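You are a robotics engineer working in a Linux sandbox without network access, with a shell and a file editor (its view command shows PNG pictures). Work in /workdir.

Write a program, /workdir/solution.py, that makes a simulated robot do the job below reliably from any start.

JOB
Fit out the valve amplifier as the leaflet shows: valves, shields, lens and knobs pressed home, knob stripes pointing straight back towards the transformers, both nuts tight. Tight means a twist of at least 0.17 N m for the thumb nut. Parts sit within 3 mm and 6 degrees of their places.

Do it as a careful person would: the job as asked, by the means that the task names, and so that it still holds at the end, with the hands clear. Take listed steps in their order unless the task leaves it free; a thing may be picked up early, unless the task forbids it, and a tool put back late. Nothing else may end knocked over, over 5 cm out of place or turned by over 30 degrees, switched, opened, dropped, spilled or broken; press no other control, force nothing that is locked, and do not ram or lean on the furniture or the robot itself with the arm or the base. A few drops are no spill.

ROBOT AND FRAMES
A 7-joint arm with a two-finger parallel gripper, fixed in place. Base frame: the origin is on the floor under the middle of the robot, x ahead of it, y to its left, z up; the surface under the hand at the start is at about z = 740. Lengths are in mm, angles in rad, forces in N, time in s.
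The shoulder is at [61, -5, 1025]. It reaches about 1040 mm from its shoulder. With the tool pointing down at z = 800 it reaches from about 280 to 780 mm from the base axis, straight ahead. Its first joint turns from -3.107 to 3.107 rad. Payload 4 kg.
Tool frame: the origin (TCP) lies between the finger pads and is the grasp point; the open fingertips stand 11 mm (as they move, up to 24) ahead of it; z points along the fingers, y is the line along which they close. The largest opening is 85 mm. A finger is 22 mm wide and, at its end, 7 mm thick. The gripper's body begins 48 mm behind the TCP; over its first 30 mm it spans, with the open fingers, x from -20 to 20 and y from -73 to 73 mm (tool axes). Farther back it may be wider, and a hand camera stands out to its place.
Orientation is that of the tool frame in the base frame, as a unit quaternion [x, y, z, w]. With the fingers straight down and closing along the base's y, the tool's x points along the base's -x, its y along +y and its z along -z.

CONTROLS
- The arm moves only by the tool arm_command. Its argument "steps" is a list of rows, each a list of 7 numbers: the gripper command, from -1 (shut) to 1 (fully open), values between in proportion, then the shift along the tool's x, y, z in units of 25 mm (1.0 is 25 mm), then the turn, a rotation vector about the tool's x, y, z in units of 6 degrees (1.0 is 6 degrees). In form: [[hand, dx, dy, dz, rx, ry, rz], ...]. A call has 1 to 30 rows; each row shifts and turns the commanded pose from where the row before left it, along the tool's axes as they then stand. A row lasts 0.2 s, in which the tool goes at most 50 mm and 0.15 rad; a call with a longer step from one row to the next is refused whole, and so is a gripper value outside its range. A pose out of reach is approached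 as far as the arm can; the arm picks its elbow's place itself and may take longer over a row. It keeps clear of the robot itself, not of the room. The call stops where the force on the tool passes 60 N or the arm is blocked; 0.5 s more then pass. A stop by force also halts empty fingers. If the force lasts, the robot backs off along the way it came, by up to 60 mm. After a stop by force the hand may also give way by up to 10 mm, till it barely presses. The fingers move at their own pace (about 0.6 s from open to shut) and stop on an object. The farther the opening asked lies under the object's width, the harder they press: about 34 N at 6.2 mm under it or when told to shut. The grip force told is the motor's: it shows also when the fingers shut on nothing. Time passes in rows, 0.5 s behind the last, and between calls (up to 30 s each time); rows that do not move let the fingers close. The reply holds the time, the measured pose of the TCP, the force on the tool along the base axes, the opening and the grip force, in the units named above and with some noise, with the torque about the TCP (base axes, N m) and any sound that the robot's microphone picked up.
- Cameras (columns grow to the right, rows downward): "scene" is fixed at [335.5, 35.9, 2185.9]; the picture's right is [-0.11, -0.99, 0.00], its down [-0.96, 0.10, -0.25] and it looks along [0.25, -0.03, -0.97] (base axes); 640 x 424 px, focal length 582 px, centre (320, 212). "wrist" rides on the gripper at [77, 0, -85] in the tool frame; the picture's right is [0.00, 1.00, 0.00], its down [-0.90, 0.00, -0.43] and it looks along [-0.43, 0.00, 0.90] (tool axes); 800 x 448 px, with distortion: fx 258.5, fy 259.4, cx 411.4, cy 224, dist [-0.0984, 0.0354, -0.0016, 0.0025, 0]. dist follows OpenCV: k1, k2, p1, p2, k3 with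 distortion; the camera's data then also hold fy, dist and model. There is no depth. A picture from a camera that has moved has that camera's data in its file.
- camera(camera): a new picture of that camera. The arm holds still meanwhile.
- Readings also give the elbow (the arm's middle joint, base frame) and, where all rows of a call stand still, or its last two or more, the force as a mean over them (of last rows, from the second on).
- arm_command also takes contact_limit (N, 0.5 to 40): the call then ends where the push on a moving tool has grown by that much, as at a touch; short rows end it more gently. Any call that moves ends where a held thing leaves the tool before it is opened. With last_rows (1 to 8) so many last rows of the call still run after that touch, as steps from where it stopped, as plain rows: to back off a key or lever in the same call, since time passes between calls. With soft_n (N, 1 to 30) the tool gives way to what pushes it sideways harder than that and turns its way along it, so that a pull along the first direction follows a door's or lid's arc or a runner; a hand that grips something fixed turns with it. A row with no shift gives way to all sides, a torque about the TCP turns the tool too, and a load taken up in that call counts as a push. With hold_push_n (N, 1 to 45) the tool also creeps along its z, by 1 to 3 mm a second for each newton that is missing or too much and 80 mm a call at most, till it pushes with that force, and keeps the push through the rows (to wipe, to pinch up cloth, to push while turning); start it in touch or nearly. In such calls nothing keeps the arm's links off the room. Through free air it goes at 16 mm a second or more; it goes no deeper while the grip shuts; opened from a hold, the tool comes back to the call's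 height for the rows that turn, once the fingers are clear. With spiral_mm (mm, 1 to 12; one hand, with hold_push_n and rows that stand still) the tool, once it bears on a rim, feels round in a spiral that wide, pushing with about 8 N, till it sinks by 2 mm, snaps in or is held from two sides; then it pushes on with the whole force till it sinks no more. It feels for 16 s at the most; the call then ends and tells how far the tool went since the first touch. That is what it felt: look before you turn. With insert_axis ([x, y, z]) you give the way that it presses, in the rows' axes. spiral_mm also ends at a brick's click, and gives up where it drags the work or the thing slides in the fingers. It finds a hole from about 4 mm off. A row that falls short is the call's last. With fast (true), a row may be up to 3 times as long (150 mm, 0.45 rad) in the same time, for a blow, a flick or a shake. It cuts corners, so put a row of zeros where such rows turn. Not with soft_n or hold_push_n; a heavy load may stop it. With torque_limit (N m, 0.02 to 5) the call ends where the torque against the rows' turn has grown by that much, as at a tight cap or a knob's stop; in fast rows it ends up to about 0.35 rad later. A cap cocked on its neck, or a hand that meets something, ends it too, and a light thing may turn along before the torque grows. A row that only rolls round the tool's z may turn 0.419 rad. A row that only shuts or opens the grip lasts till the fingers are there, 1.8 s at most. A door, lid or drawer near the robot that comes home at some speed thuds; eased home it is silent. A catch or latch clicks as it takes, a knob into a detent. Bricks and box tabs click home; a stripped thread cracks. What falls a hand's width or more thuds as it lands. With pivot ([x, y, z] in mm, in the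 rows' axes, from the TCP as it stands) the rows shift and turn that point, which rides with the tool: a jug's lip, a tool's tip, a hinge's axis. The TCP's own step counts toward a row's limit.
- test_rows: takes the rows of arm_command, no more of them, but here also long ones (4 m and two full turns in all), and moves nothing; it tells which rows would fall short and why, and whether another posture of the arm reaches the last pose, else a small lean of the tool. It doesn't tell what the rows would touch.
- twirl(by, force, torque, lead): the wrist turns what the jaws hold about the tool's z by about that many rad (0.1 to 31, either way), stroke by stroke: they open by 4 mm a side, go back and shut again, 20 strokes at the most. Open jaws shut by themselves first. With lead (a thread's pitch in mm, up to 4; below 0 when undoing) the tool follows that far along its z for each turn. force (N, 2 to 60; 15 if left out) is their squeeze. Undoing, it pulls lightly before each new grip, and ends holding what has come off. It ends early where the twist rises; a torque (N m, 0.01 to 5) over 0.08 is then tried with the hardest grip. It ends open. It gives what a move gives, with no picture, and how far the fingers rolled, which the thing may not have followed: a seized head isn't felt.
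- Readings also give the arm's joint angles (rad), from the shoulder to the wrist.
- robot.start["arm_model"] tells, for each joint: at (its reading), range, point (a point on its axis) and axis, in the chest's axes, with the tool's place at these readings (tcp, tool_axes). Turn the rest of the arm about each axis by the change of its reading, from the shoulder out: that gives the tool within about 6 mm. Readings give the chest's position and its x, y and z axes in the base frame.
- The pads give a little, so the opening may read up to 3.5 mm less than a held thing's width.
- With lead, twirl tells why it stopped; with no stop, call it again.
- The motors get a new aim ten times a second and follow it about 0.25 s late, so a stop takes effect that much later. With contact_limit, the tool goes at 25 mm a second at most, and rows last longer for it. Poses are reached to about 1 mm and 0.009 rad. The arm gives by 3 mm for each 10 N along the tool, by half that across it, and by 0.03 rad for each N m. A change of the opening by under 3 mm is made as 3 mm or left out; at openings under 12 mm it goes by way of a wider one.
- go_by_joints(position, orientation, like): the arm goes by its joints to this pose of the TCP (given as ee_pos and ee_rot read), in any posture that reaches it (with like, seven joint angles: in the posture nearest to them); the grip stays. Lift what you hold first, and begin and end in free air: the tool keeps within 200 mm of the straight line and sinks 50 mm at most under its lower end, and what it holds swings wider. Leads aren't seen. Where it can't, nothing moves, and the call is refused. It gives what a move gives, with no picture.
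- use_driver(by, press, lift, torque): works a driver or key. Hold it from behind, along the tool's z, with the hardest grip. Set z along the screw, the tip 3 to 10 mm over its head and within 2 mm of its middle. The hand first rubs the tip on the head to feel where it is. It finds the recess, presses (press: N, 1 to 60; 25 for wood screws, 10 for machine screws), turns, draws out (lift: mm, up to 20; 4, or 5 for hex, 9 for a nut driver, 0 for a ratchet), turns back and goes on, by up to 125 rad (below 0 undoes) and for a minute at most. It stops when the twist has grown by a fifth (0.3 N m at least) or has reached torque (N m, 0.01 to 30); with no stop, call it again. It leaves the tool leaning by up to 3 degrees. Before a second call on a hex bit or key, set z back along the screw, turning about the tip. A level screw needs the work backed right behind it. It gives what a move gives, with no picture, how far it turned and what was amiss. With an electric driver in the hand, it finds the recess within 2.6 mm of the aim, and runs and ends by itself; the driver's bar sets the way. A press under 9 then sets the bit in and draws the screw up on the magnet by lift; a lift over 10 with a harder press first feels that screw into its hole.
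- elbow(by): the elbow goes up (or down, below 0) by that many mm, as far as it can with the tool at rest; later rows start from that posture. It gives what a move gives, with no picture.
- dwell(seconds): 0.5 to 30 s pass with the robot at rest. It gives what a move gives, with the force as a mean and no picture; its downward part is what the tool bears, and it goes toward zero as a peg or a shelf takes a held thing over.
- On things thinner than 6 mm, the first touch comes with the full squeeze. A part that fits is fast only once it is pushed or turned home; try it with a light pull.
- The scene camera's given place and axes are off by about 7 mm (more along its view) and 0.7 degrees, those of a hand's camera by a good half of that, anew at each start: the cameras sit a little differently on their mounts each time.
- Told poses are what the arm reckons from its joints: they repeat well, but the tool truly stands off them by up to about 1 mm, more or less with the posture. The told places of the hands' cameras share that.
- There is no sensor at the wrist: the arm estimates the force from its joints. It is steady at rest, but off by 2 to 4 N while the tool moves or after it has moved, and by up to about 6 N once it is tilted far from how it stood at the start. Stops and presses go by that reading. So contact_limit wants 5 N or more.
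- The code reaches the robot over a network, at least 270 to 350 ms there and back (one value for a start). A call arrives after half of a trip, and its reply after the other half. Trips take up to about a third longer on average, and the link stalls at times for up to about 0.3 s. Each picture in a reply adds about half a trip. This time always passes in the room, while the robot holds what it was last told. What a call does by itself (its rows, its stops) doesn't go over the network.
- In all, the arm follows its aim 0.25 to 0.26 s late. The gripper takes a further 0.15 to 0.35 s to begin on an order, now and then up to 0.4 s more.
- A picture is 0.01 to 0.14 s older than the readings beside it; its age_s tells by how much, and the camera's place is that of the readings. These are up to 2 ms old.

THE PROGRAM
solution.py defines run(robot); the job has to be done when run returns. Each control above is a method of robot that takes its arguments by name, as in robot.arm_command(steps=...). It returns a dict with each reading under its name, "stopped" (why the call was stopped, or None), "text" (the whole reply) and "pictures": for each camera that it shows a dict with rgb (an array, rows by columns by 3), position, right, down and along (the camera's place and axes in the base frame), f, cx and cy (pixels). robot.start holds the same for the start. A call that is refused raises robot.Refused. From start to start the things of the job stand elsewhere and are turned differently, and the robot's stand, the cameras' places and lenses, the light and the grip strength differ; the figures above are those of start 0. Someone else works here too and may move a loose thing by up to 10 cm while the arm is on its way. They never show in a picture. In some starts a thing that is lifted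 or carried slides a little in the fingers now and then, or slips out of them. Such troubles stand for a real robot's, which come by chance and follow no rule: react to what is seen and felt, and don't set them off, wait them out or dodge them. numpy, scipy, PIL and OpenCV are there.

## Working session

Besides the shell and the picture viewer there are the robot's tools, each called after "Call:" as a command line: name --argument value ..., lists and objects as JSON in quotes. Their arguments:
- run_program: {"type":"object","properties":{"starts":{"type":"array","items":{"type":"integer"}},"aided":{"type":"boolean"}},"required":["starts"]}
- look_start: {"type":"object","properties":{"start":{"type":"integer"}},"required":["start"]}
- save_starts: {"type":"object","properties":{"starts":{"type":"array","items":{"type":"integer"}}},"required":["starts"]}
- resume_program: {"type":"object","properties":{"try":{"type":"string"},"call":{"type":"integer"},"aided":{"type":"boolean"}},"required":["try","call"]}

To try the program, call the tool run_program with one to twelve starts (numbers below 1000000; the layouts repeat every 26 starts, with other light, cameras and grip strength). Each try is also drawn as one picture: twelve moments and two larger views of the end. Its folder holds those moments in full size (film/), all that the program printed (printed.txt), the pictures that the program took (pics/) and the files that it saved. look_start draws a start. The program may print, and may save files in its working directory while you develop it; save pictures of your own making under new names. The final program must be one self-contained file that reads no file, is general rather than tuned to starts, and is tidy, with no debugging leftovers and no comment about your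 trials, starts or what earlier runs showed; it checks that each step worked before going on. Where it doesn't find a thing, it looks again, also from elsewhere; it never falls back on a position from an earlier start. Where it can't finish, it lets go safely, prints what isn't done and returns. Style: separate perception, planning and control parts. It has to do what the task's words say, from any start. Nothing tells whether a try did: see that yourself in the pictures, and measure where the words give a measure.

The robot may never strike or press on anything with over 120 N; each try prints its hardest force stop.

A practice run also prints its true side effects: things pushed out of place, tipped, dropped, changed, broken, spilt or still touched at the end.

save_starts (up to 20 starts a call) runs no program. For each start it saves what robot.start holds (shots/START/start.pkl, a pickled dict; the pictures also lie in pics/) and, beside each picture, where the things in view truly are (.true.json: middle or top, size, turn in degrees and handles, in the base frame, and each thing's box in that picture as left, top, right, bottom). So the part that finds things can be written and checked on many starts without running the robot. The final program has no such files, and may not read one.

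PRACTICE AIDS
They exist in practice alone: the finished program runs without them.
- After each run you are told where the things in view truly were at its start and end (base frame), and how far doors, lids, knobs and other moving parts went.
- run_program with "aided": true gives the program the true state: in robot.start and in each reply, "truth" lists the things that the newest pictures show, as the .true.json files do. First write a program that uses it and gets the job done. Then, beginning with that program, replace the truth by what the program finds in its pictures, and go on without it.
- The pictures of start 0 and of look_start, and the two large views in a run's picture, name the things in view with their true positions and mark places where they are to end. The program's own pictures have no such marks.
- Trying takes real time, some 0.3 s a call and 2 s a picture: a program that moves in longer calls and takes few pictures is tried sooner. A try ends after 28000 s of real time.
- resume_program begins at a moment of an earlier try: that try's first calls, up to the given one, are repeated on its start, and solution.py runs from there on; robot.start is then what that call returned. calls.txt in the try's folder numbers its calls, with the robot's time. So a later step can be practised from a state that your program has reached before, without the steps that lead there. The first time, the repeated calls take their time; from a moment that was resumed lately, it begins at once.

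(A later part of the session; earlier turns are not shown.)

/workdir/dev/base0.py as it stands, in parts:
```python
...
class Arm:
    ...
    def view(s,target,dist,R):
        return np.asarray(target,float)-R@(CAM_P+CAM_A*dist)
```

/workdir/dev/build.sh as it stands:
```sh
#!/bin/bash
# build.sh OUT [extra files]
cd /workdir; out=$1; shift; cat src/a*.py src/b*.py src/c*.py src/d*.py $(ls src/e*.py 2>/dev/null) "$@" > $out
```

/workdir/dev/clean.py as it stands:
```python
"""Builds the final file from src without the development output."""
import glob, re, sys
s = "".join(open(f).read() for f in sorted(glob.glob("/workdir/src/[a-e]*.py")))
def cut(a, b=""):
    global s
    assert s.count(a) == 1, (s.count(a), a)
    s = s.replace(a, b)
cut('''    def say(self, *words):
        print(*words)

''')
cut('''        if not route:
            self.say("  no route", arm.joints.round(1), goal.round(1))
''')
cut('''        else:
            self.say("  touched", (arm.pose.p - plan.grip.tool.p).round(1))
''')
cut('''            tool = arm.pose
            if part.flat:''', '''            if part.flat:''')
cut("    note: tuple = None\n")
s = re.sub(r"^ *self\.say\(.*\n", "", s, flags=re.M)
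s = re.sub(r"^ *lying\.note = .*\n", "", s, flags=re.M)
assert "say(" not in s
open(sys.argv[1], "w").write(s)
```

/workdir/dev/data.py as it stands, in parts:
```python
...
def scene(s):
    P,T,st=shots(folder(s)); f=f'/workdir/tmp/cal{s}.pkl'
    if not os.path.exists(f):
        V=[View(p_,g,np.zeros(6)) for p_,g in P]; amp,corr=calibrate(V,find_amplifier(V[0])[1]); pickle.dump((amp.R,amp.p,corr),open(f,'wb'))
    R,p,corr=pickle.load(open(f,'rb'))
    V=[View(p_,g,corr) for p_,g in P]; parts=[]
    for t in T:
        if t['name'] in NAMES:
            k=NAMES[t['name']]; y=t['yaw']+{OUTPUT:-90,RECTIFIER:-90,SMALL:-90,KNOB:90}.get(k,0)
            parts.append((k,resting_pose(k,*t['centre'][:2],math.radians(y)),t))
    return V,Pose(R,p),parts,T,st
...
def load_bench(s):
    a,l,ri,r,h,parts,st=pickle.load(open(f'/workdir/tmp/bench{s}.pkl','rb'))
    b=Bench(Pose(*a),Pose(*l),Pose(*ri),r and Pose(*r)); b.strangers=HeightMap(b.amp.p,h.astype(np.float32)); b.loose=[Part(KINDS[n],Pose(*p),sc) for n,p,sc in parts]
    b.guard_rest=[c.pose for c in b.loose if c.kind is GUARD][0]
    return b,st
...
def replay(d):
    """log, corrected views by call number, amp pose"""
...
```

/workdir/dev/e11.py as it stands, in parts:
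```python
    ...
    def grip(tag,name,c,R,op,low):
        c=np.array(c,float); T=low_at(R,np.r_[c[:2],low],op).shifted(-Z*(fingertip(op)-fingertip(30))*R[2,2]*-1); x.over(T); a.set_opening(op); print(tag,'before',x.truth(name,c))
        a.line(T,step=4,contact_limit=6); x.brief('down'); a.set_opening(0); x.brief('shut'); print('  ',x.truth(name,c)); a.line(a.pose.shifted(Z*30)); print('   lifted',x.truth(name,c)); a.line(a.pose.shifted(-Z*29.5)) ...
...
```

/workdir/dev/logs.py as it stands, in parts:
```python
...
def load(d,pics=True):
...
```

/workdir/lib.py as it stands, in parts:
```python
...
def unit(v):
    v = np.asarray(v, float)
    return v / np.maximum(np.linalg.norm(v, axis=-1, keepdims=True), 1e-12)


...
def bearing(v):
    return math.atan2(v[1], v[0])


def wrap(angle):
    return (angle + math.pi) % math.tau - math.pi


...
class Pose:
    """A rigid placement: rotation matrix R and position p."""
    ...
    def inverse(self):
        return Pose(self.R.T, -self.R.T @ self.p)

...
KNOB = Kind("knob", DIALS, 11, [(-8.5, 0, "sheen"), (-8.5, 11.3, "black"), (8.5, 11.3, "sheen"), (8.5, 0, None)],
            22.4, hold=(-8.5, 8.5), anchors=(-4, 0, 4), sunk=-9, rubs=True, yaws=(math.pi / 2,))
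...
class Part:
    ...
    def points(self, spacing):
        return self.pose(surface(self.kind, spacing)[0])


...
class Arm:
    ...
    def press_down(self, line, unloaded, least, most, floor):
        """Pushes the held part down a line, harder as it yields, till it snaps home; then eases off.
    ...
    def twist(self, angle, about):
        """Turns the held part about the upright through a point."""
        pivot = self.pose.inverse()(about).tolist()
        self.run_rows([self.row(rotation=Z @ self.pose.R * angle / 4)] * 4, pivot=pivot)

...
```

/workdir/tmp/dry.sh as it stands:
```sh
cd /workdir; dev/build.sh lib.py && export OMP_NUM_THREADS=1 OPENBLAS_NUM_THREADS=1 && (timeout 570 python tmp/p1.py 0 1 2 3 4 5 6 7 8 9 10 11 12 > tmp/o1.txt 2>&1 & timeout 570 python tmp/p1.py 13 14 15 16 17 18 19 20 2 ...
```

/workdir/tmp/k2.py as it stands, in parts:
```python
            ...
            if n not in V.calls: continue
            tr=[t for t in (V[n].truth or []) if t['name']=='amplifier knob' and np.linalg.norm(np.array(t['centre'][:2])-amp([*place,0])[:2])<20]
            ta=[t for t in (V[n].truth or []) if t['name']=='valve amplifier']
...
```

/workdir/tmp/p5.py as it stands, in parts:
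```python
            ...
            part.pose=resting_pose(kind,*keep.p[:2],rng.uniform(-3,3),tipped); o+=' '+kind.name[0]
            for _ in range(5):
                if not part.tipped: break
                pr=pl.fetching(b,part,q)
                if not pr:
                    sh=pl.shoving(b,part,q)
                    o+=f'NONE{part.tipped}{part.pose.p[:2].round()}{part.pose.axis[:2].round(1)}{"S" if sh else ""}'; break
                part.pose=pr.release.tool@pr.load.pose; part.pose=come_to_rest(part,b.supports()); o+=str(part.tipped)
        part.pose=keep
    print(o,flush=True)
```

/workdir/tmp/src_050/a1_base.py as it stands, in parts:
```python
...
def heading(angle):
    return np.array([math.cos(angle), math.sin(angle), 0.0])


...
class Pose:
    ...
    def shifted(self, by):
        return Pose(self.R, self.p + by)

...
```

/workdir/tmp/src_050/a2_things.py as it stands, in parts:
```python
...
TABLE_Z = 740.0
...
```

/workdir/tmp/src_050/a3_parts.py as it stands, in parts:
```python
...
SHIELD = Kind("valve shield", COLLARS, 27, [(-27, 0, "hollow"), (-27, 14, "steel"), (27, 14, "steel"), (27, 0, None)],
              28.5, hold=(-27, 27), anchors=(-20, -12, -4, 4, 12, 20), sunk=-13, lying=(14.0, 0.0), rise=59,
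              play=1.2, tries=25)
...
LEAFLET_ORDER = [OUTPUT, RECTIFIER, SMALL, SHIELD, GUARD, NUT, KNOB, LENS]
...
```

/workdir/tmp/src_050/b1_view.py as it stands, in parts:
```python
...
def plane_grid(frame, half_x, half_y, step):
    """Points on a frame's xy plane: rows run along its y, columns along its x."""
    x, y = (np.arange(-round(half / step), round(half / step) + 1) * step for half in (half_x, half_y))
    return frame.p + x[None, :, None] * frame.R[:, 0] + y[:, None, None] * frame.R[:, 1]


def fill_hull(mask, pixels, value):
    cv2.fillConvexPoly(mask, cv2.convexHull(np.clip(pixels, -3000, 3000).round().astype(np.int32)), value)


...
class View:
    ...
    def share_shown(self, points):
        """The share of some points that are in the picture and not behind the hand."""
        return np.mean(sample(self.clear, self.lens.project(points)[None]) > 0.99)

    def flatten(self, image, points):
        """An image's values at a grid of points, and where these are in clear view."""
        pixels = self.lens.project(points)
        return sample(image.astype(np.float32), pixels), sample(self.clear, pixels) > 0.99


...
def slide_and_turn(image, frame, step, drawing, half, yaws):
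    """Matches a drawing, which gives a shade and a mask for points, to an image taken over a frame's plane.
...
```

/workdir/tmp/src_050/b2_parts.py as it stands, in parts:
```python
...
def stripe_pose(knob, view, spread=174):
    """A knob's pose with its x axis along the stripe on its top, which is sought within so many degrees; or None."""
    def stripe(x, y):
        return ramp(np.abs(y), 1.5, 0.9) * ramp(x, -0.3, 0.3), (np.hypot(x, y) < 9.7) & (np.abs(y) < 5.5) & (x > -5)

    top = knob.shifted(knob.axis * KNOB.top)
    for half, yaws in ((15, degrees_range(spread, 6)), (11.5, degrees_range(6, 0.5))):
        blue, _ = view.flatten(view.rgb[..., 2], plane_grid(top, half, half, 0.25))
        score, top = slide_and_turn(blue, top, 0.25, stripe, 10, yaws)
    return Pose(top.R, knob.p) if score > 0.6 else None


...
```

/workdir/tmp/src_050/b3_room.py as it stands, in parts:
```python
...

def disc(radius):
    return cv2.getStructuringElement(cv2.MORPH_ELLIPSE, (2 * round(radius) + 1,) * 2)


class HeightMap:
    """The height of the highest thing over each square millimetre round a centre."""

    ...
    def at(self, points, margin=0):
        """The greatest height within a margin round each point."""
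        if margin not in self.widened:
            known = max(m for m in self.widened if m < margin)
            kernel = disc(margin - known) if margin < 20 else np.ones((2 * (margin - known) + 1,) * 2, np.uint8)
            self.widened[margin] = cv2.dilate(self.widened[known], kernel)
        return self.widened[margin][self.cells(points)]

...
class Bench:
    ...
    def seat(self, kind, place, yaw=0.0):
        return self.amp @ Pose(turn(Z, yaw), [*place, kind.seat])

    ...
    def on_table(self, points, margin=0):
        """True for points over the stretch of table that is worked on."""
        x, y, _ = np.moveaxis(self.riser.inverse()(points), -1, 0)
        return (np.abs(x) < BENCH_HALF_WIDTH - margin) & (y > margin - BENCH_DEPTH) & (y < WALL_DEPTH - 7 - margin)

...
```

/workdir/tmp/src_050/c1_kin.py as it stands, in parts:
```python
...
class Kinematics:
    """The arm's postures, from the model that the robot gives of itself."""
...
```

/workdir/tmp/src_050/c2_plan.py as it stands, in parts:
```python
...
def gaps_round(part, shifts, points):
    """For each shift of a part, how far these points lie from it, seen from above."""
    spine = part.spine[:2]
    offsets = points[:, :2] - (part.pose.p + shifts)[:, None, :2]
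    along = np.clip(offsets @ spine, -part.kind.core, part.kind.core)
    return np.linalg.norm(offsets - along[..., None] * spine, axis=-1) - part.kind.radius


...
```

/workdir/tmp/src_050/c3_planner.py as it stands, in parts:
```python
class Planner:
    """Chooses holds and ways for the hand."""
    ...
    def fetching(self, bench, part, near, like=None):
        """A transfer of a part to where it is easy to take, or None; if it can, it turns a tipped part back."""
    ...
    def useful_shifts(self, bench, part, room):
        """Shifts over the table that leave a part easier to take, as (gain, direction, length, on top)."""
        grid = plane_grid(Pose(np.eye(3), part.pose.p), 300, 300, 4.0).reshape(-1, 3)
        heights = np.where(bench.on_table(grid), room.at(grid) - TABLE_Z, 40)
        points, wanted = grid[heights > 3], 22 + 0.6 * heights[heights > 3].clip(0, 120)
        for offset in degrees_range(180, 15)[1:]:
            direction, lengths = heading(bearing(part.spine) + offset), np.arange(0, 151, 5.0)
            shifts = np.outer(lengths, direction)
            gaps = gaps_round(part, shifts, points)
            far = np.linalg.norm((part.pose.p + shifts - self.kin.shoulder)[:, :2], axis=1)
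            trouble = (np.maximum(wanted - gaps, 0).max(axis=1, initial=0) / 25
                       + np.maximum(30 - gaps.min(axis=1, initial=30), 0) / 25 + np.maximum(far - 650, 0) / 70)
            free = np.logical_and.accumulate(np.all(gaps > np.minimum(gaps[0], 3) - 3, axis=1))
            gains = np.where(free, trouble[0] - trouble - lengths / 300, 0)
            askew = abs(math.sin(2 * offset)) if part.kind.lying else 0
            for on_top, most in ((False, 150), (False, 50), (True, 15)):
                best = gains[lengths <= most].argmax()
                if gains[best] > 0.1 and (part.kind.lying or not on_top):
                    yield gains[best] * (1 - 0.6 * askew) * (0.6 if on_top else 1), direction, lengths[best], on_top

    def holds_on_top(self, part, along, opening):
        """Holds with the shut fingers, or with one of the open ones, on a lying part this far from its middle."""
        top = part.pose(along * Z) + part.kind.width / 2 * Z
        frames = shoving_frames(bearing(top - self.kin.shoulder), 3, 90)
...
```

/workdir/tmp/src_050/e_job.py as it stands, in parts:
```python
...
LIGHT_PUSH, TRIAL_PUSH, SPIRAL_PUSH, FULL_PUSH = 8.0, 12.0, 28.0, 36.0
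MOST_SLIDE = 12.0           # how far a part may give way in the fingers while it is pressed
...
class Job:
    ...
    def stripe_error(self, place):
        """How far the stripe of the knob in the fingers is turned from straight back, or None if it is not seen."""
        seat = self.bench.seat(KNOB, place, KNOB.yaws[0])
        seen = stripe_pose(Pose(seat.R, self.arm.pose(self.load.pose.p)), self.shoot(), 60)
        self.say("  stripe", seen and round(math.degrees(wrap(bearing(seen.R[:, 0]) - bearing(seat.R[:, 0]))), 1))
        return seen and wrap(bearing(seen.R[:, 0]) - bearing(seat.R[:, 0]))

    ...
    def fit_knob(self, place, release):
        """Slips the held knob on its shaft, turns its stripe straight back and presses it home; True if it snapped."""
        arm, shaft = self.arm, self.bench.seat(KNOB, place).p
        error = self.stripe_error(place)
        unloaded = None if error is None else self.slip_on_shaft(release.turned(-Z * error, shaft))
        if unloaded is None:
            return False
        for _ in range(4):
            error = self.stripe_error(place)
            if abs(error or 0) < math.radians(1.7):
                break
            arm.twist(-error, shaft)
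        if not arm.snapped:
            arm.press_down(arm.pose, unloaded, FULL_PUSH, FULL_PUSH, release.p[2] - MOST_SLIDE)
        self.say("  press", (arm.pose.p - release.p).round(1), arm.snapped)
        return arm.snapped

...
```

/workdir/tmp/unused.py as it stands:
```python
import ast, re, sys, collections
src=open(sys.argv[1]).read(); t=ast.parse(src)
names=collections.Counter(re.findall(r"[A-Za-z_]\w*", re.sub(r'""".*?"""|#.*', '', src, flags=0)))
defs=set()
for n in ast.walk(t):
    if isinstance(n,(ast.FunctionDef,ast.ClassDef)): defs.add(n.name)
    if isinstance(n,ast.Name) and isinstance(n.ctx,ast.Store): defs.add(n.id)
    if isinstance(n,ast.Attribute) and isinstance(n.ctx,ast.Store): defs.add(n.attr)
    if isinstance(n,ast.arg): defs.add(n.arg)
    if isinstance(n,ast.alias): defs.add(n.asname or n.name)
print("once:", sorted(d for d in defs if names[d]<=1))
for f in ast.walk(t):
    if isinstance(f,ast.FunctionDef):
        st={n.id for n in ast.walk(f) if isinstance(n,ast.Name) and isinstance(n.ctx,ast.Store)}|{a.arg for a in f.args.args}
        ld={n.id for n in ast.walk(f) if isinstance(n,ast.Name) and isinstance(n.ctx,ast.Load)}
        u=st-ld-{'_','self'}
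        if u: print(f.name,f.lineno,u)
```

```bash
cd /workdir && export OMP_NUM_THREADS=1; cp lib.py tmp/lib_old.py; python - <<'E'
from dev.ed import sub
sub('b2_parts.py','''    """A knob's pose with its x axis along the stripe on its top, which is sought within so many degrees; or None."""
''','''    """A knob's pose with its x axis along the stripe on its top, which is sought within so many degrees; or None.

    Only narrow bright things count, as a broad sheen may lie across the top.
    """
''')
sub('b2_parts.py','''        blue, _ = view.flatten(view.rgb[..., 2], plane_grid(top, half, half, 0.25))
        score, top = slide_and_turn(blue, top, 0.25, stripe, 10, yaws)
    return Pose(top.R, knob.p) if score > 0.6 else None
''','''        light, _ = view.flatten(view.rgb.mean(axis=2), plane_grid(top, half, half, 0.25))
        score, top = slide_and_turn(cv2.morphologyEx(light, cv2.MORPH_TOPHAT, disc(10)), top, 0.25, stripe, 10, yaws)
    return Pose(top.R, knob.p) if score > 0.69 else None
''')
sub('b3_room.py','''def disc(radius):
    return cv2.getStructuringElement(cv2.MORPH_ELLIPSE, (2 * round(radius) + 1,) * 2)


''','')
sub('b1_view.py','''def fill_hull(mask, pixels, value):
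''','''def disc(radius):
    return cv2.getStructuringElement(cv2.MORPH_ELLIPSE, (2 * round(radius) + 1,) * 2)


def fill_hull(mask, pixels, value):
''')
sub('e_job.py','''        for _ in range(4):
            error = self.stripe_error(place)
            if abs(error or 0) < math.radians(1.7):
                break
            arm.twist(-error, shaft)
        if not arm.snapped:
            arm.press_down(arm.pose, unloaded, FULL_PUSH, FULL_PUSH, release.p[2] - MOST_SLIDE)
''','''        for _ in range(5):
            error = self.stripe_error(place)
            if error is None or arm.snapped:
                break
            if abs(error) < math.radians(1.7):
                arm.press_down(arm.pose, unloaded, FULL_PUSH, FULL_PUSH, release.p[2] - MOST_SLIDE)
                break
            arm.twist(-error, shaft)
''')
E
dev/build.sh lib.py; cat > tmp/k5.py <<'E'
import sys,glob; sys.path.insert(0,'/workdir'); sys.path.insert(0,'/workdir/tmp')
from dev.data import *
import lib_old
rng=np.random.default_rng(1); R=[]
for d in sorted(glob.glob('runs/049_*')+glob.glob('runs/041_*'))[int(sys.argv[1])::2]:
    L,V,amp=replay(d); c=[0,0]
    for n in V.calls[::-1]:
        v=V[n]
        for t in v.truth or []:
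            if t['name']=='amplifier knob' and abs(t['centre'][2]-748.5)<1:
                p=np.array(t['centre']); dist=np.linalg.norm(v.lens.pose.p-p); far=int(dist>250)
                if dist<420 and c[far]<14 and unit(v.lens.pose.p-p)[2]>.7 and v.share_shown(Part(KNOB,Pose(np.eye(3),p)).points(4.))>.99:
                    c[far]+=1; g=Pose(np.eye(3),p+rng.normal(0,.7,3)*[1,1,0]); r=[far]
                    for f in (lib_old.stripe_pose,stripe_pose):
                        s=f(g,v); r.append(np.nan if s is None else math.degrees(wrap(bearing(s.R[:,0])-math.radians(t['yaw']+90))))
                    R.append(r)
        del V[n]
R=np.array(R)
for far in (0,1):
    r=R[R[:,0]==far]
    for i in (1,2): print('far' if far else 'near',['old','new'][i-1],len(r),'none',np.isnan(r[:,i]).sum(),'wrong>10',(np.abs(r[:,i])>10).sum(),'median',np.nanmedian(np.abs(r[:,i])).round(1))
E
python tmp/k5.py 0 & python tmp/k5.py 1; wait
```

```text
near old 77 none 0 wrong>10 0 median 0.5
near new 77 none 0 wrong>10 0 median 0.5
far old 98 none 2 wrong>10 0 median 1.0
far new 98 none 2 wrong>10 0 median 0.5
near old 96 none 3 wrong>10 0 median 0.5
near new 96 none 3 wrong>10 0 median 0.5
far old 112 none 0 wrong>10 0 median 0.8
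far new 112 none 0 wrong>10 0 median 1.0
```

```bash
cd /workdir && export OMP_NUM_THREADS=1; cat > tmp/g3.py <<'E'
import sys,time; sys.path.insert(0,'/workdir')
from dev.data import *
b,st=load_bench('x1023'); pl=Planner(Kinematics(st)); near=np.array(st['joint angles'])
for k in LEAFLET_ORDER[:3]:
    for p in k.places: b.fitted[k,p]=Part(k,b.seat(k,p))
b.loose=[p for p in b.loose if p.kind in LEAFLET_ORDER[4:]]
S={n:Part(SHIELD,Pose(R,p)) for n,R,p in pickle.load(open('tmp/g_states.pkl','rb'))}
room=b.room()
def prof(part,ang):
    grid = plane_grid(Pose(np.eye(3), part.pose.p), 300, 300, 4.0).reshape(-1, 3)
    heights = np.where(b.on_table(grid), room.at(grid) - TABLE_Z, 40)
    points, wanted = grid[heights > 3], 22 + 0.6 * heights[heights > 3].clip(0, 120)
    lengths=np.arange(0,151,15.); shifts=np.outer(lengths,heading(math.radians(ang))); gaps=gaps_round(part,shifts,points)
    far=np.linalg.norm((part.pose.p + shifts - pl.kin.shoulder)[:, :2], axis=1)
    I=np.maximum(wanted-gaps,0)/25
    tr=I.max(axis=1)+np.maximum(30-gaps.min(axis=1),0)/25+np.maximum(far-650,0)/70
    o=points[:,:2]-(part.pose.p+shifts)[:,None,:2]; w=o[np.arange(len(o)),I.argmax(axis=1)]
    opp=np.where(np.einsum('ijk,ik->ij',o,w)<0,I,0).max(axis=1)
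    print(ang,'trouble',tr.round(1),'\n    other side',opp.round(1))
for n,angs in ((505,(-147,-162,138)),(482,(33,138))):
    print(n)
    for a in angs: prof(S[n],a)
for dist in (0,13,26,39):
    part=Part(SHIELD,S[505].pose.shifted(dist*heading(math.radians(138)))); b.loose.append(part); f=pl.fetching(b,part,near); print(dist,f and f.grip.cost); b.loose.remove(part)
E
python tmp/g3.py; grep -h -E "shove|shield.*fetch" runs/032_start9/say.txt runs/040_start113/say.txt runs/038_start7/say.txt | cut -c1-100
```

```text
505
-147 trouble [5.3 5.8 6.2 6.6 6.2 5.7 5.1 4.1 3.4 3.2 3.2] 
    other side [0.  0.  0.  0.  0.  0.  0.4 0.7 1.  1.4 1.3]
-162 trouble [5.3 5.5 5.6 5.6 5.  4.2 3.7 3.1 2.4 1.7 1. ] 
    other side [0.  0.  0.  0.  0.  0.  0.  0.  0.  0.1 0.3]
138 trouble [5.3 4.7 4.2 3.7 3.2 2.6 2.2 2.2 2.1 2.  1.9] 
    other side [0. 0. 0. 0. 0. 0. 0. 0. 0. 0. 0.]
482
33 trouble [6.4 5.9 5.6 5.5 5.4 5.2 5.1 5.  5.6 6.9 8.1] 
    other side [0.  0.  0.  0.  0.  0.  0.  0.3 0.3 0.  0.4]
138 trouble [6.4 5.5 4.8 4.3 3.8 3.3 2.7 2.2 2.1 2.1 2. ] 
    other side [0. 0. 0. 0. 0. 0. 0. 0. 0. 0. 0.]
0 None
13 6.312418199063254
26 5.003324920334935
39 4.127860438048933
316 valve shield fetch [787. 403.] 2.9
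373 valve shield fetch [882. 249.] 8.3
399 valve shield fetch [883. 247.] 8.9
423 valve shield fetch [883. 247.] 10.0
447 valve shield shove [882. 247.] [60. 61.  0.] False
467 valve shield shove [883. 247.] [60. 60.  0.] False
474   shoved [-65.6 -58.8   3.5]
487 valve shield shove [882. 246.] [60. 60.  0.] False
507 valve shield shove [883. 247.] [60. 60.  0.] False
527 valve shield shove [883. 247.] [59. 61.  0.] False
535   shoved [-63.8 -60.5   3.3]
548 valve shield shove [882. 246.] [61. 60.  0.] False
568 valve shield shove [883. 248.] [59. 61.  0.] False
576   shoved [ 0.5 -5.1 -3.5]
614 valve shield fetch [949. 287.] 4.7
435 valve shield (45, -42) fetch [787. 404.] 0 2.9
479 valve shield (-15, -42) shove [882. 249.] 0 0
494   shoved [ 1.2 -0.2  6.9]
504 valve shield (-15, -42) shove [869. 260.] 0 0
513   shoved [0.3 0.3 0.1]
526 valve shield (-15, -42) shove [897. 254.] 0 0
538   shoved [0.4 0.1 5.3]
548 valve shield (-15, -42) shove [887. 266.] 0 0
557   shoved [ 1.6 -0.5  0.1]
570 valve shield (-15, -42) fetch [951. 294.] 0 6.1
574 knob (78, -85) shove [654. 448.] 1 0
584   shoved [-0.2  1.3 -0.1]
635 knob (78, -85) shove [571. 485.] 2 0
663 knob (78, -85) shove [570. 481.] 1 0
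672   shoved [ 1.8  0.1 -0.2]
694 knob (78, -85) shove [533. 460.] 1 0
703   shoved [-0.1  0.5  0.3]
747 knob (78, -85) shove [519. 456.] 1 0
755   shoved [ 7.1  8.5 24.6]
798 knob (78, -85) shove [522. 458.] 1 0
807   shoved [0.3 0.6 0.6]
```

```bash
cd /workdir && export OMP_NUM_THREADS=1; bash tmp/dry.sh > tmp/dry_before.txt; grep -E "[ST][0-9]+>|NONE" tmp/dry_before.txt | cut -c1-200; wc -l tmp/dry_before.txt
```

```text
0 20s ou . f.>. | re 7 | sm . 8 S85>. | va . f.>. w36/0_.>. | va . | th . . | kn . . . . | la f.>f7>.
9 34s ou f.>. f.>. | re 7 | sm . f.>. f.>. | va . f.>. T15>T15>w44/0_10>. | va . | th . . | kn . . . . | la .
12 24s ou . . | re f.>7 | sm . f.>. S80>. | va . f.>. w36/0_.>. | va . | th . . | kn . . . . | la f.>f8>.
16 20s ou . 7 | re 7 | sm f.>. . w36/0_.>. | va . 8 . | va S55>w36/0_8>. | th . . | kn . 7 . f.>. | la f.>f8>.
21 28s ou 8 f.>. | re f.>7 | sm f.>. f.>. . | va . . T9>T15>w11/10_9>. | va . | th . . | kn . . . . | la f.>f8>.
22 16s ou . S76>f.>. | re 7 | sm 7 f.>. f.>. | va . . . | va . | th . . | kn . . . . | la f.>f8>.
23 35s ou f.>. T15>f.>. | re 7 | sm . f7>. T15>f.>. | va . w35/0_.>. f.>. | va . | th . . | kn . . . . | la f.>f8>.
24 26s ou 8 . | re . | sm S120>. S59>f.>7 S114>f.>. | va 7 . . | va . | th . . | kn . . . . | la f.>f8>.
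25 27s ou . 7 | re . | sm . T15>. T10>S45>7 | va f.>. . f.>. | va . | th . . | kn . . . . | la f.>f8>.
26 tmp/dry_before.txt
```

```bash
cd /workdir && export OMP_NUM_THREADS=1; python - <<'E'
from dev.ed import sub
sub('c3_planner.py','''        """Shifts over the table that leave a part easier to take, as (gain, direction, length, on top)."""
''','''        """Shifts over the table that leave a part easier to take, as (merit, direction, length, on top).

        A pushed part may slip off the fingers anywhere, so a way that leads through a worse spot counts for less.
        A drag on top is short but can be repeated, so it is judged by where two of them lead.
        """
''')
sub('c3_planner.py','''            askew = abs(math.sin(2 * offset)) if part.kind.lying else 0
            for on_top, most in ((False, 150), (False, 50), (True, 15)):
                best = gains[lengths <= most].argmax()
                if gains[best] > 0.1 and (part.kind.lying or not on_top):
                    yield gains[best] * (1 - 0.6 * askew) * (0.6 if on_top else 1), direction, lengths[best], on_top
''','''            askew = abs(math.sin(2 * offset)) if part.kind.lying else 0
            merits = gains * (1 - 0.6 * askew) / (1 + 3 * (np.maximum.accumulate(trouble) - trouble[0]))
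            for on_top, most in ((False, 150), (False, 50), (True, 30)):
                best = merits[lengths <= most].argmax()
                if gains[best] > 0.1 and not on_top:
                    yield merits[best], direction, lengths[best], False
                elif gains[best] > 0.1 and part.kind.lying:
                    yield 0.6 * merits[best], direction, min(lengths[best], 15), True
''')
E
bash tmp/dry.sh > tmp/dry_after.txt; grep -E "[ST][0-9]+>|NONE" tmp/dry_after.txt | cut -c1-200; wc -l tmp/dry_after.txt
```

```text
0 22s ou . f.>. | re 7 | sm . 8 S85>. | va . f.>. w36/0_.>. | va . | th . . | kn . . . . | la f.>f7>.
9 32s ou f.>. f.>. | re 7 | sm . f.>. f.>. | va . f.>. T15>T15>w44/0_10>. | va . | th . . | kn . . . . | la .
12 25s ou . . | re f.>7 | sm . f.>. S80>. | va . f.>. w36/0_.>. | va . | th . . | kn . . . . | la f.>f8>.
16 20s ou . 7 | re 7 | sm f.>. . w36/0_.>. | va . 8 . | va S55>w36/0_8>. | th . . | kn . 7 . f.>. | la f.>f8>.
21 28s ou 8 f.>. | re f.>7 | sm f.>. f.>. . | va . . T9>T15>w11/10_9>. | va . | th . . | kn . . . . | la f.>f8>.
22 15s ou . S76>f.>. | re 7 | sm 7 f.>. f.>. | va . . . | va . | th . . | kn . . . . | la f.>f8>.
23 30s ou f.>. T15>f.>. | re 7 | sm . f7>. T15>f.>. | va . w35/0_.>. f.>. | va . | th . . | kn . . . . | la f.>f8>.
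24 28s ou 8 . | re . | sm S25>f.>7 S59>f.>8 S114>f.>. | va 7 . . | va . | th . . | kn . . . . | la f.>f8>.
25 25s ou . 7 | re . | sm . T15>. T10>S45>7 | va f.>. . f.>. | va . | th . . | kn . . . . | la f.>f8>.
26 tmp/dry_after.txt
```

```bash
cd /workdir && export OMP_NUM_THREADS=1; python tmp/g2.py | grep -v "^   "
```

```text
459 [884. 250. 754.] -132 fetch None shove (array([-24.,  22.,   0.]), True, 0) 6
482 [874. 258. 754.] -132 fetch None shove (array([-25.,  22.,   0.]), True, 0) 7
505 [864. 268. 754.] -132 fetch None shove (array([58., 64.,  0.]), False, 0) 5
526 [802. 189. 754.] -104 fetch None shove (array([-32.,   8.,   0.]), True, 0) 5
548 [808. 188. 754.] -104 fetch None shove (array([-32.,   8.,   0.]), True, 40) 4
569 [802. 189. 754.] -104 fetch None shove (array([-32.,   8.,   0.]), True, 0) 4
622 [795. 191. 754.] -104 fetch None shove (array([-32.,   8.,   0.]), True, 0) 5
644 [788. 193. 754.] -103 fetch (np.float64(6.3), np.float64(67.5)) shove (array([-32.,   7.,   0.]), True, 0) 7
664 [807. 183. 754.] -87 fetch None shove (array([-33.,  -2.,   0.]), True, 80) 5
687 [803. 183. 754.] -87 fetch None shove (array([-33.,  -2.,   0.]), True, 0) 4
711 [814. 184. 754.] -88 fetch None shove None 8
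```

```bash
cd /workdir && export OMP_NUM_THREADS=1 OPENBLAS_NUM_THREADS=1; sed -i 's/yield 0.6 \* merits\[best\]/yield 0.8 * merits[best]/' src/c3_planner.py; dev/build.sh lib.py; (python tmp/g2.py | grep -v "^   " | head -3; python tmp/p1.py 0 9 12) & python tmp/p1.py 21 22 23 24 25; wait
```

```text
21 26s ou 8 f.>. | re f.>7 | sm f.>. f.>. . | va . . T9>T15>w11/10_9>. | va . | th . . | kn . . . . | la f.>f8>.
22 16s ou . S76>f.>. | re 7 | sm 7 f.>. f.>. | va . . . | va . | th . . | kn . . . . | la f.>f8>.
459 [884. 250. 754.] -132 fetch None shove (array([-24.,  22.,   0.]), True, 0) 6
482 [874. 258. 754.] -132 fetch None shove (array([-25.,  22.,   0.]), True, 0) 6
505 [864. 268. 754.] -132 fetch None shove (array([58., 64.,  0.]), False, 0) 6
23 28s ou f.>. T15>f.>. | re 7 | sm . f7>. T15>f.>. | va . w35/0_.>. f.>. | va . | th . . | kn . . . . | la f.>f8>.
0 22s ou . f.>. | re 7 | sm . 8 S85>. | va . f.>. w36/0_.>. | va . | th . . | kn . . . . | la f.>f7>.
24 26s ou 8 . | re . | sm S25>f.>7 S59>f.>8 T15>f.>. | va 7 . . | va . | th . . | kn . . . . | la f.>f8>.
25 23s ou . 7 | re . | sm . T15>. T10>T23>. | va f.>. . f.>. | va . | th . . | kn . . . . | la f.>f8>.
9 29s ou f.>. f.>. | re 7 | sm . f.>. f.>. | va . f.>. T15>T15>w44/0_10>. | va . | th . . | kn . . . . | la .
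12 23s ou . . | re f.>7 | sm . f.>. T15>. | va . f.>. w36/0_.>. | va . | th . . | kn . . . . | la f.>f8>.
```

```bash
cd /workdir && export OMP_NUM_THREADS=1 OPENBLAS_NUM_THREADS=1; sed -i 's/yield 0.8 \* merits\[best\]/yield 0.6 * merits[best]/' src/c3_planner.py; dev/build.sh lib.py; cat >> tmp/g3.py <<'E'
part=S[505]; b.loose.append(part)
print([(round(float(g),2),round(math.degrees(bearing(dd))),int(l),int(o)) for g,dd,l,o in sorted(pl.useful_shifts(b,part,room),key=lambda w:-w[0])][:32])
print(math.degrees(bearing(b.riser.R[:,1])), b.riser.inverse()(part.pose.p))
E
python tmp/g3.py | tail -2
```

```text
[(2.89, 138, 150, 0), (2.37, 153, 150, 0), (1.8, 168, 145, 0), (1.73, 123, 75, 0), (1.59, -177, 145, 0), (1.59, 138, 50, 0), (1.22, 123, 50, 0), (1.15, 48, 80, 0), (1.07, 108, 65, 0), (1.07, 63, 70, 0), (0.95, 153, 50, 0), (0.9, -162, 150, 0), (0.86, 78, 65, 0), (0.85, 108, 50, 0), (0.81, 63, 50, 0), (0.8, 93, 60, 0), (0.75, 48, 50, 0), (0.71, 78, 50, 0), (0.67, 93, 50, 0), (0.59, 138, 15, 1), (0.5, 168, 50, 0), (0.45, 123, 15, 1), (0.37, 33, 105, 0), (0.34, 153, 15, 1), (0.32, 108, 15, 1), (0.3, 63, 15, 1), (0.29, 48, 15, 1), (0.28, -147, 140, 0), (0.26, 78, 15, 1), (0.26, -177, 50, 0), (0.25, 93, 15, 1), (0.2, 33, 50, 0)]
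0.16848025503108083 [-275.54   36.78  -96.  ]
```

```bash
cd /workdir && python dev/clean.py tmp/clean.py && python tmp/unused.py tmp/clean.py; awk 'length>120 {print FILENAME": "FNR": "length}' tmp/clean.py; dev/build.sh solution.py dev/wrap.py; python -c "import solution"
```

```text
once: ['__matmul__']
```

Call:
run_program --starts '[35,61,87,125,126,127,128,129]' --aided true

```text
start 35: the program ran to its end; ended at 1950 s after 744 calls; force stops 0; side effects: none; picture: runs/052_start35/film.png
truly, at the start (base frame, mm): valve amplifier middle [675.0, -10.0, 821.0], turned -90.0 degrees; valve guard middle [734.0, -376.0, 757.0], turned -113.0 degrees; small valve middle [583.0, 430.0, 750.0], turned 101.0 degrees; small valve middle [499.0, 120.0, 750.0], turned 140.0 degrees; small valve middle [479.0, -53.0, 750.0], turned -178.0 degrees; output valve middle [843.0, 338.0, 755.0], turned 86.0 degrees; output valve middle [713.0, 201.0, 755.0], turned 36.0 degrees; rectifier valve middle [440.0, 42.0, 758.0], turned 84.0 degrees; valve shield middle [424.0, 178.0, 754.0], turned 51.0 degrees; valve shield middle [882.0, 248.0, 754.0], turned -133.0 degrees; valve shield middle [788.0, 404.0, 754.0], turned -21.0 degrees; amplifier knob middle [524.0, -224.0, 748.0], turned -81.0 degrees; amplifier knob middle [518.0, -306.0, 748.0], turned -171.0 degrees; amplifier knob middle [529.0, -348.0, 748.0], turned -97.0 degrees; amplifier knob middle [626.0, -448.0, 748.0], turned 40.0 degrees; lamp lens middle [559.0, -422.0, 748.0], turned 177.0 degrees
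truly, at the end (base frame, mm): valve amplifier middle [675.0, -10.0, 821.0], turned -90.0 degrees; valve guard middle [687.0, -10.0, 889.0], turned -90.0 degrees; small valve middle [633.0, -55.0, 813.0], turned 160.0 degrees; output valve middle [688.0, -9.0, 830.0], turned 107.0 degrees; output valve middle [687.0, 52.0, 829.0], turned 123.0 degrees; rectifier valve middle [687.0, -72.0, 831.0], turned 90.0 degrees; valve shield middle [633.0, 65.0, 819.0], turned 119.0 degrees; valve shield middle [633.0, 5.0, 819.0], turned -104.0 degrees; valve shield middle [633.0, -55.0, 819.0], turned -152.0 degrees; amplifier knob middle [590.0, 98.0, 803.0], turned -89.0 degrees; amplifier knob middle [590.0, -88.0, 803.0], turned -90.0 degrees; amplifier knob middle [590.0, 36.0, 803.0], turned -90.0 degrees; amplifier knob middle [590.0, -26.0, 803.0], turned -90.0 degrees; lamp lens middle [590.0, -134.0, 802.0], turned -154.0 degrees; thumb nut middle [687.0, -122.0, 899.0], turned 74.0 degrees; thumb nut middle [687.0, 102.0, 899.0], turned 70.0 degrees
All parts are fitted and both nuts are tight.

start 61: the program ran to its end; ended at 2261 s after 895 calls; force stops 0; side effects: none; picture: runs/052_start61/film.png
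truly, at the start (base frame, mm): valve amplifier middle [675.0, -10.0, 821.0], turned -90.0 degrees; valve guard middle [734.0, -376.0, 757.0], turned -113.0 degrees; small valve middle [583.0, 430.0, 750.0], turned 101.0 degrees; small valve middle [499.0, 120.0, 750.0], turned 140.0 degrees; small valve middle [479.0, -53.0, 750.0], turned -178.0 degrees; output valve middle [843.0, 338.0, 755.0], turned 86.0 degrees; output valve middle [713.0, 201.0, 755.0], turned 36.0 degrees; rectifier valve middle [440.0, 42.0, 758.0], turned 84.0 degrees; valve shield middle [424.0, 178.0, 754.0], turned 51.0 degrees; valve shield middle [882.0, 248.0, 754.0], turned -133.0 degrees; valve shield middle [788.0, 404.0, 754.0], turned -21.0 degrees; amplifier knob middle [524.0, -224.0, 748.0], turned -81.0 degrees; amplifier knob middle [518.0, -306.0, 748.0], turned -171.0 degrees; amplifier knob middle [529.0, -348.0, 748.0], turned -97.0 degrees; amplifier knob middle [626.0, -448.0, 748.0], turned 40.0 degrees; lamp lens middle [559.0, -422.0, 748.0], turned 177.0 degrees
truly, at the end (base frame, mm): valve amplifier middle [675.0, -10.0, 821.0], turned -90.0 degrees; valve guard middle [734.0, -376.0, 757.0], turned -113.0 degrees; output valve middle [688.0, -9.0, 829.0], turned 106.0 degrees; output valve middle [687.0, 52.0, 829.0], turned 122.0 degrees; rectifier valve middle [687.0, -74.0, 831.0], turned 90.0 degrees; valve shield middle [919.0, 281.0, 754.0], turned 171.0 degrees; valve shield middle [633.0, -55.0, 819.0], turned -121.0 degrees; amplifier knob middle [626.0, -448.0, 748.0], turned 40.0 degrees; lamp lens middle [559.0, -422.0, 748.0], turned 177.0 degrees; thumb nut middle [626.0, -263.0, 747.0], turned 58.0 degrees; short diffuser block middle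 [590.0, 555.0, 763.0], turned -93.0 degrees; medium diffuser block middle [585.0, 650.0, 775.0], turned 93.0 degrees; tall diffuser block middle [685.0, 550.0, 788.0], turned 2.0 degrees; medium diffuser block middle [680.0, 645.0, 775.0], turned -178.0 degrees; tallest diffuser block middle [765.0, 595.0, 800.0], turned -94.0 degrees; valve rack middle [610.0, 287.0, 749.0], turned -90.0 degrees
Stopped: a valve shield could not be found or fitted
Not fitted: valve shield, valve guard, thumb nut, thumb nut, knob, knob, knob, knob, lamp lens

start 87: the program ran to its end; ended at 2045 s after 743 calls; force stops 0; side effects: none; picture: runs/052_start87/film.png
truly, at the start (base frame, mm): valve amplifier middle [675.0, -10.0, 821.0], turned -90.0 degrees; valve guard middle [734.0, -376.0, 757.0], turned -113.0 degrees; small valve middle [583.0, 430.0, 750.0], turned 101.0 degrees; small valve middle [499.0, 120.0, 750.0], turned 140.0 degrees; small valve middle [479.0, -53.0, 750.0], turned -178.0 degrees; output valve middle [843.0, 338.0, 755.0], turned 86.0 degrees; output valve middle [713.0, 201.0, 755.0], turned 36.0 degrees; rectifier valve middle [440.0, 42.0, 758.0], turned 84.0 degrees; valve shield middle [424.0, 178.0, 754.0], turned 51.0 degrees; valve shield middle [882.0, 248.0, 754.0], turned -133.0 degrees; valve shield middle [788.0, 404.0, 754.0], turned -21.0 degrees; amplifier knob middle [524.0, -224.0, 748.0], turned -81.0 degrees; amplifier knob middle [518.0, -306.0, 748.0], turned -171.0 degrees; amplifier knob middle [529.0, -348.0, 748.0], turned -97.0 degrees; amplifier knob middle [626.0, -448.0, 748.0], turned 40.0 degrees; lamp lens middle [559.0, -422.0, 748.0], turned 177.0 degrees
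truly, at the end (base frame, mm): valve amplifier middle [675.0, -10.0, 821.0], turned -90.0 degrees; valve guard middle [686.0, -10.0, 889.0], turned -90.0 degrees; small valve middle [633.0, -55.0, 813.0], turned 115.0 degrees; output valve middle [687.0, 52.0, 829.0], turned 123.0 degrees; rectifier valve middle [687.0, -72.0, 831.0], turned 89.0 degrees; valve shield middle [633.0, 65.0, 819.0], turned 119.0 degrees; valve shield middle [633.0, 5.0, 819.0], turned -45.0 degrees; valve shield middle [633.0, -55.0, 819.0], turned -150.0 degrees; amplifier knob middle [590.0, 98.0, 803.0], turned -90.0 degrees; amplifier knob middle [590.0, -88.0, 803.0], turned -90.0 degrees; amplifier knob middle [590.0, 36.0, 803.0], turned -91.0 degrees; amplifier knob middle [590.0, -26.0, 803.0], turned -90.0 degrees; lamp lens middle [590.0, -134.0, 802.0], turned -153.0 degrees; thumb nut middle [687.0, -122.0, 899.0], turned 74.0 degrees; thumb nut middle [687.0, 102.0, 899.0], turned 69.0 degrees; leaflet middle [927.0, -21.0, 983.0], turned -89.0 degrees
All parts are fitted and both nuts are tight.

start 125: the program ran to its end; ended at 2076 s after 784 calls; force stops 0; side effects: none; picture: runs/052_start125/film.png
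truly, at the start (base frame, mm): valve amplifier middle [725.0, -10.0, 821.0], turned -90.0 degrees; valve guard middle [783.0, -322.0, 757.0], turned -88.0 degrees; small valve middle [568.0, 276.0, 750.0], turned 116.0 degrees; small valve middle [663.0, 440.0, 750.0], turned -9.0 degrees; small valve middle [562.0, 107.0, 750.0], turned 43.0 degrees; output valve middle [574.0, 408.0, 755.0], turned 109.0 degrees; output valve middle [490.0, -16.0, 755.0], turned -89.0 degrees; rectifier valve middle [762.0, 333.0, 758.0], turned 137.0 degrees; valve shield middle [534.0, 189.0, 754.0], turned -153.0 degrees; valve shield middle [974.0, 239.0, 754.0], turned -26.0 degrees; valve shield middle [910.0, 344.0, 754.0], turned -147.0 degrees; amplifier knob middle [531.0, -159.0, 748.0], turned 97.0 degrees; amplifier knob middle [520.0, -221.0, 748.0], turned -104.0 degrees; amplifier knob middle [690.0, -203.0, 748.0], turned -69.0 degrees; amplifier knob middle [557.0, -271.0, 748.0], turned -25.0 degrees; lamp lens middle [561.0, -367.0, 748.0], turned 173.0 degrees
truly, at the end (base frame, mm): valve amplifier middle [725.0, -10.0, 821.0], turned -90.0 degrees; valve guard middle [737.0, -10.0, 889.0], turned -90.0 degrees; small valve middle [683.0, -55.0, 813.0], turned 46.0 degrees; small valve middle [683.0, 5.0, 813.0], turned 113.0 degrees; output valve middle [738.0, -10.0, 829.0], turned 107.0 degrees; output valve middle [737.0, 52.0, 829.0], turned 138.0 degrees; rectifier valve middle [737.0, -72.0, 831.0], turned 87.0 degrees; valve shield middle [683.0, 65.0, 819.0], turned 126.0 degrees; valve shield middle [683.0, 5.0, 819.0], turned 134.0 degrees; valve shield middle [683.0, -55.0, 819.0], turned -140.0 degrees; amplifier knob middle [640.0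, 98.0, 803.0], turned -90.0 degrees; amplifier knob middle [640.0, -88.0, 803.0], turned -88.0 degrees; amplifier knob middle [640.0, -26.0, 803.0], turned -90.0 degrees; amplifier knob middle [640.0, 36.0, 803.0], turned -91.0 degrees; lamp lens middle [640.0, -134.0, 802.0], turned -172.0 degrees; thumb nut middle [737.0, -122.0, 899.0], turned 96.0 degrees
All parts are fitted and both nuts are tight.

start 126: the program ran to its end; ended at 1937 s after 754 calls; force stops 0; side effects: none; picture: runs/052_start126/film.png
truly, at the start (base frame, mm): valve amplifier middle [675.0, -60.0, 821.0], turned -90.0 degrees; valve guard middle [761.0, -416.0, 757.0], turned -82.0 degrees; small valve middle [532.0, 126.0, 750.0], turned -6.0 degrees; small valve middle [494.0, -87.0, 750.0], turned 159.0 degrees; small valve middle [752.0, 177.0, 750.0], turned 46.0 degrees; output valve middle [524.0, 15.0, 755.0], turned -42.0 degrees; output valve middle [849.0, 393.0, 755.0], turned -150.0 degrees; rectifier valve middle [640.0, 405.0, 758.0], turned -43.0 degrees; valve shield middle [440.0, 135.0, 754.0], turned -35.0 degrees; valve shield middle [731.0, 331.0, 754.0], turned 133.0 degrees; valve shield middle [463.0, 388.0, 754.0], turned 170.0 degrees; amplifier knob middle [461.0, -212.0, 748.0], turned -75.0 degrees; amplifier knob middle [670.0, -379.0, 748.0], turned -136.0 degrees; amplifier knob middle [555.0, -399.0, 748.0], turned -66.0 degrees; amplifier knob middle [536.0, -354.0, 748.0], turned 91.0 degrees; lamp lens middle [627.0, -369.0, 748.0], turned -35.0 degrees
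truly, at the end (base frame, mm): valve amplifier middle [675.0, -60.0, 821.0], turned -90.0 degrees; valve guard middle [688.0, -61.0, 889.0], turned -90.0 degrees; small valve middle [633.0, -45.0, 813.0], turned 37.0 degrees; small valve middle [633.0, -105.0, 813.0], turned 118.0 degrees; output valve middle [687.0, -60.0, 829.0], turned 92.0 degrees; output valve middle [687.0, 2.0, 829.0], turned 168.0 degrees; rectifier valve middle [687.0, -122.0, 831.0], turned 86.0 degrees; valve shield middle [633.0, -105.0, 819.0], turned -134.0 degrees; valve shield middle [633.0, 15.0, 819.0], turned 117.0 degrees; valve shield middle [633.0, -45.0, 819.0], turned 151.0 degrees; amplifier knob middle [590.0, -138.0, 803.0], turned -91.0 degrees; amplifier knob middle [590.0, -14.0, 803.0], turned -89.0 degrees; amplifier knob middle [590.0, 48.0, 803.0], turned -90.0 degrees; amplifier knob middle [590.0, -76.0, 803.0], turned -91.0 degrees; lamp lens middle [590.0, -184.0, 802.0], turned -20.0 degrees; thumb nut middle [687.0, -172.0, 899.0], turned -164.0 degrees
All parts are fitted and both nuts are tight.

start 127: the program ran to its end; ended at 2202 s after 935 calls; force stops 0; side effects: none; picture: runs/052_start127/film.png
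truly, at the start (base frame, mm): valve amplifier middle [704.0, 5.0, 821.0], turned 6.0 degrees; valve guard middle [777.0, -268.0, 757.0], turned -113.0 degrees; small valve middle [740.0, 247.0, 772.0], turned 132.0 degrees; small valve middle [637.0, 232.0, 750.0], turned 164.0 degrees; output valve middle [766.0, 451.0, 755.0], turned 91.0 degrees; output valve middle [796.0, 225.0, 755.0], turned -164.0 degrees; rectifier valve middle [592.0, 450.0, 758.0], turned 140.0 degrees; valve shield middle [533.0, 316.0, 754.0], turned 177.0 degrees; valve shield middle [882.0, 288.0, 754.0], turned -31.0 degrees; valve shield middle [836.0, 353.0, 754.0], turned 5.0 degrees; amplifier knob middle [670.0, -231.0, 748.0], turned -85.0 degrees; amplifier knob middle [674.0, -182.0, 748.0], turned -132.0 degrees; amplifier knob middle [553.0, -292.0, 748.0], turned -52.0 degrees; amplifier knob middle [669.0, -495.0, 748.0], turned -56.0 degrees; lamp lens middle [639.0, -398.0, 748.0], turned -86.0 degrees; thumb nut middle [585.0, -220.0, 747.0], turned -87.0 degrees
truly, at the end (base frame, mm): valve amplifier middle [704.0, 5.0, 821.0], turned 6.0 degrees; valve guard middle [704.0, 17.0, 889.0], turned 6.0 degrees; output valve middle [703.0, 17.0, 829.0], turned 174.0 degrees; output valve middle [641.0, 11.0, 829.0], turned -125.0 degrees; rectifier valve middle [765.0, 24.0, 831.0], turned -87.0 degrees; valve shield middle [753.0, -32.0, 819.0], turned -117.0 degrees; valve shield middle [634.0, -45.0, 819.0], turned -99.0 degrees; valve shield middle [694.0, -38.0, 819.0], turned -83.0 degrees; amplifier knob middle [668.0, -84.0, 803.0], turned 6.0 degrees; amplifier knob middle [729.0, -77.0, 803.0], turned 6.0 degrees; amplifier knob middle [791.0, -71.0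, 803.0], turned 6.0 degrees; amplifier knob middle [606.0, -91.0, 803.0], turned 7.0 degrees; lamp lens middle [837.0, -66.0, 802.0], turned -63.0 degrees; thumb nut middle [591.0, 5.0, 899.0], turned -84.0 degrees; thumb nut middle [814.0, 29.0, 899.0], turned -82.0 degrees; leaflet middle [1026.0, -15.0, 983.0], turned -89.0 degrees
All parts are fitted and both nuts are tight.

start 128: the program ran to its end; ended at 2000 s after 779 calls; force stops 0; side effects: none; picture: runs/052_start128/film.png
truly, at the start (base frame, mm): valve amplifier middle [625.0, -260.0, 821.0], turned -90.0 degrees; valve guard middle [708.0, -596.0, 757.0], turned -97.0 degrees; small valve middle [752.0, -44.0, 750.0], turned 131.0 degrees; small valve middle [608.0, -61.0, 750.0], turned -106.0 degrees; small valve middle [497.0, 63.0, 750.0], turned -49.0 degrees; output valve middle [743.0, 24.0, 755.0], turned -103.0 degrees; output valve middle [463.0, 110.0, 755.0], turned -108.0 degrees; rectifier valve middle [409.0, -189.0, 758.0], turned -22.0 degrees; valve shield middle [719.0, 167.0, 754.0], turned -165.0 degrees; valve shield middle [448.0, 67.0, 754.0], turned 81.0 degrees; valve shield middle [436.0, -15.0, 754.0], turned 146.0 degrees; amplifier knob middle [524.0, -454.0, 748.0], turned -22.0 degrees; amplifier knob middle [441.0, -509.0, 748.0], turned -141.0 degrees; amplifier knob middle [637.0, -675.0, 748.0], turned -141.0 degrees; amplifier knob middle [513.0, -546.0, 748.0], turned -43.0 degrees; lamp lens middle [481.0, -698.0, 748.0], turned 152.0 degrees
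truly, at the end (base frame, mm): valve amplifier middle [625.0, -260.0, 821.0], turned -90.0 degrees; valve guard middle [637.0, -260.0, 889.0], turned -90.0 degrees; small valve middle [583.0, -185.0, 813.0], turned -48.0 degrees; small valve middle [583.0, -245.0, 813.0], turned 87.0 degrees; small valve middle [584.0, -305.0, 813.0], turned 81.0 degrees; output valve middle [638.0, -198.0, 829.0], turned 80.0 degrees; output valve middle [638.0, -260.0, 829.0], turned 93.0 degrees; rectifier valve middle [637.0, -322.0, 831.0], turned 90.0 degrees; valve shield middle [583.0, -185.0, 819.0], turned 126.0 degrees; valve shield middle [583.0, -245.0, 819.0], turned 165.0 degrees; valve shield middle [583.0, -305.0, 819.0], turned -142.0 degrees; amplifier knob middle [540.0, -276.0, 803.0], turned -90.0 degrees; amplifier knob middle [540.0, -338.0, 803.0], turned -91.0 degrees; amplifier knob middle [540.0, -152.0, 803.0], turned -90.0 degrees; amplifier knob middle [540.0, -214.0, 803.0], turned -89.0 degrees; lamp lens middle [540.0, -384.0, 802.0], turned -157.0 degrees
All parts are fitted and both nuts are tight.

start 129: the program ran to its end; ended at 2156 s after 845 calls; force stops 0; side effects: none; picture: runs/052_start129/film.png
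truly, at the start (base frame, mm): valve amplifier middle [526.0, -32.0, 821.0], turned 10.0 degrees; valve guard middle [652.0, -347.0, 757.0], turned -79.0 degrees; small valve middle [683.0, 150.0, 750.0], turned 164.0 degrees; small valve middle [445.0, 277.0, 750.0], turned -58.0 degrees; small valve middle [680.0, 210.0, 750.0], turned 6.0 degrees; output valve middle [590.0, 415.0, 755.0], turned -118.0 degrees; output valve middle [481.0, 236.0, 755.0], turned -109.0 degrees; rectifier valve middle [919.0, 271.0, 758.0], turned -85.0 degrees; valve shield middle [763.0, 176.0, 754.0], turned -180.0 degrees; valve shield middle [773.0, 406.0, 754.0], turned 64.0 degrees; valve shield middle [747.0, 239.0, 754.0], turned 39.0 degrees; amplifier knob middle [556.0, -212.0, 748.0], turned -42.0 degrees; amplifier knob middle [441.0, -221.0, 748.0], turned 80.0 degrees; amplifier knob middle [538.0, -409.0, 748.0], turned 162.0 degrees; amplifier knob middle [578.0, -507.0, 748.0], turned 131.0 degrees; lamp lens middle [643.0, -557.0, 748.0], turned -46.0 degrees
truly, at the end (base frame, mm): valve amplifier middle [526.0, -32.0, 821.0], turned 10.0 degrees; valve guard middle [525.0, -20.0, 889.0], turned 9.0 degrees; output valve middle [463.0, -30.0, 829.0], turned 175.0 degrees; output valve middle [524.0, -20.0, 829.0], turned 176.0 degrees; rectifier valve middle [585.0, -9.0, 831.0], turned -171.0 degrees; valve shield middle [577.0, -66.0, 819.0], turned -111.0 degrees; valve shield middle [459.0, -86.0, 819.0], turned -149.0 degrees; valve shield middle [518.0, -76.0, 819.0], turned -150.0 degrees; amplifier knob middle [556.0, -113.0, 803.0], turned 10.0 degrees; amplifier knob middle [617.0, -102.0, 803.0], turned 10.0 degrees; amplifier knob middle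 [495.0, -123.0, 803.0], turned 8.0 degrees; amplifier knob middle [434.0, -134.0, 803.0], turned 11.0 degrees; lamp lens middle [663.0, -95.0, 802.0], turned 23.0 degrees; thumb nut middle [414.0, -39.0, 899.0], turned -44.0 degrees; thumb nut middle [634.0, -1.0, 899.0], turned 94.0 degrees; leaflet middle [923.0, -73.0, 983.0], turned -89.0 degrees
All parts are fitted and both nuts are tight.
```

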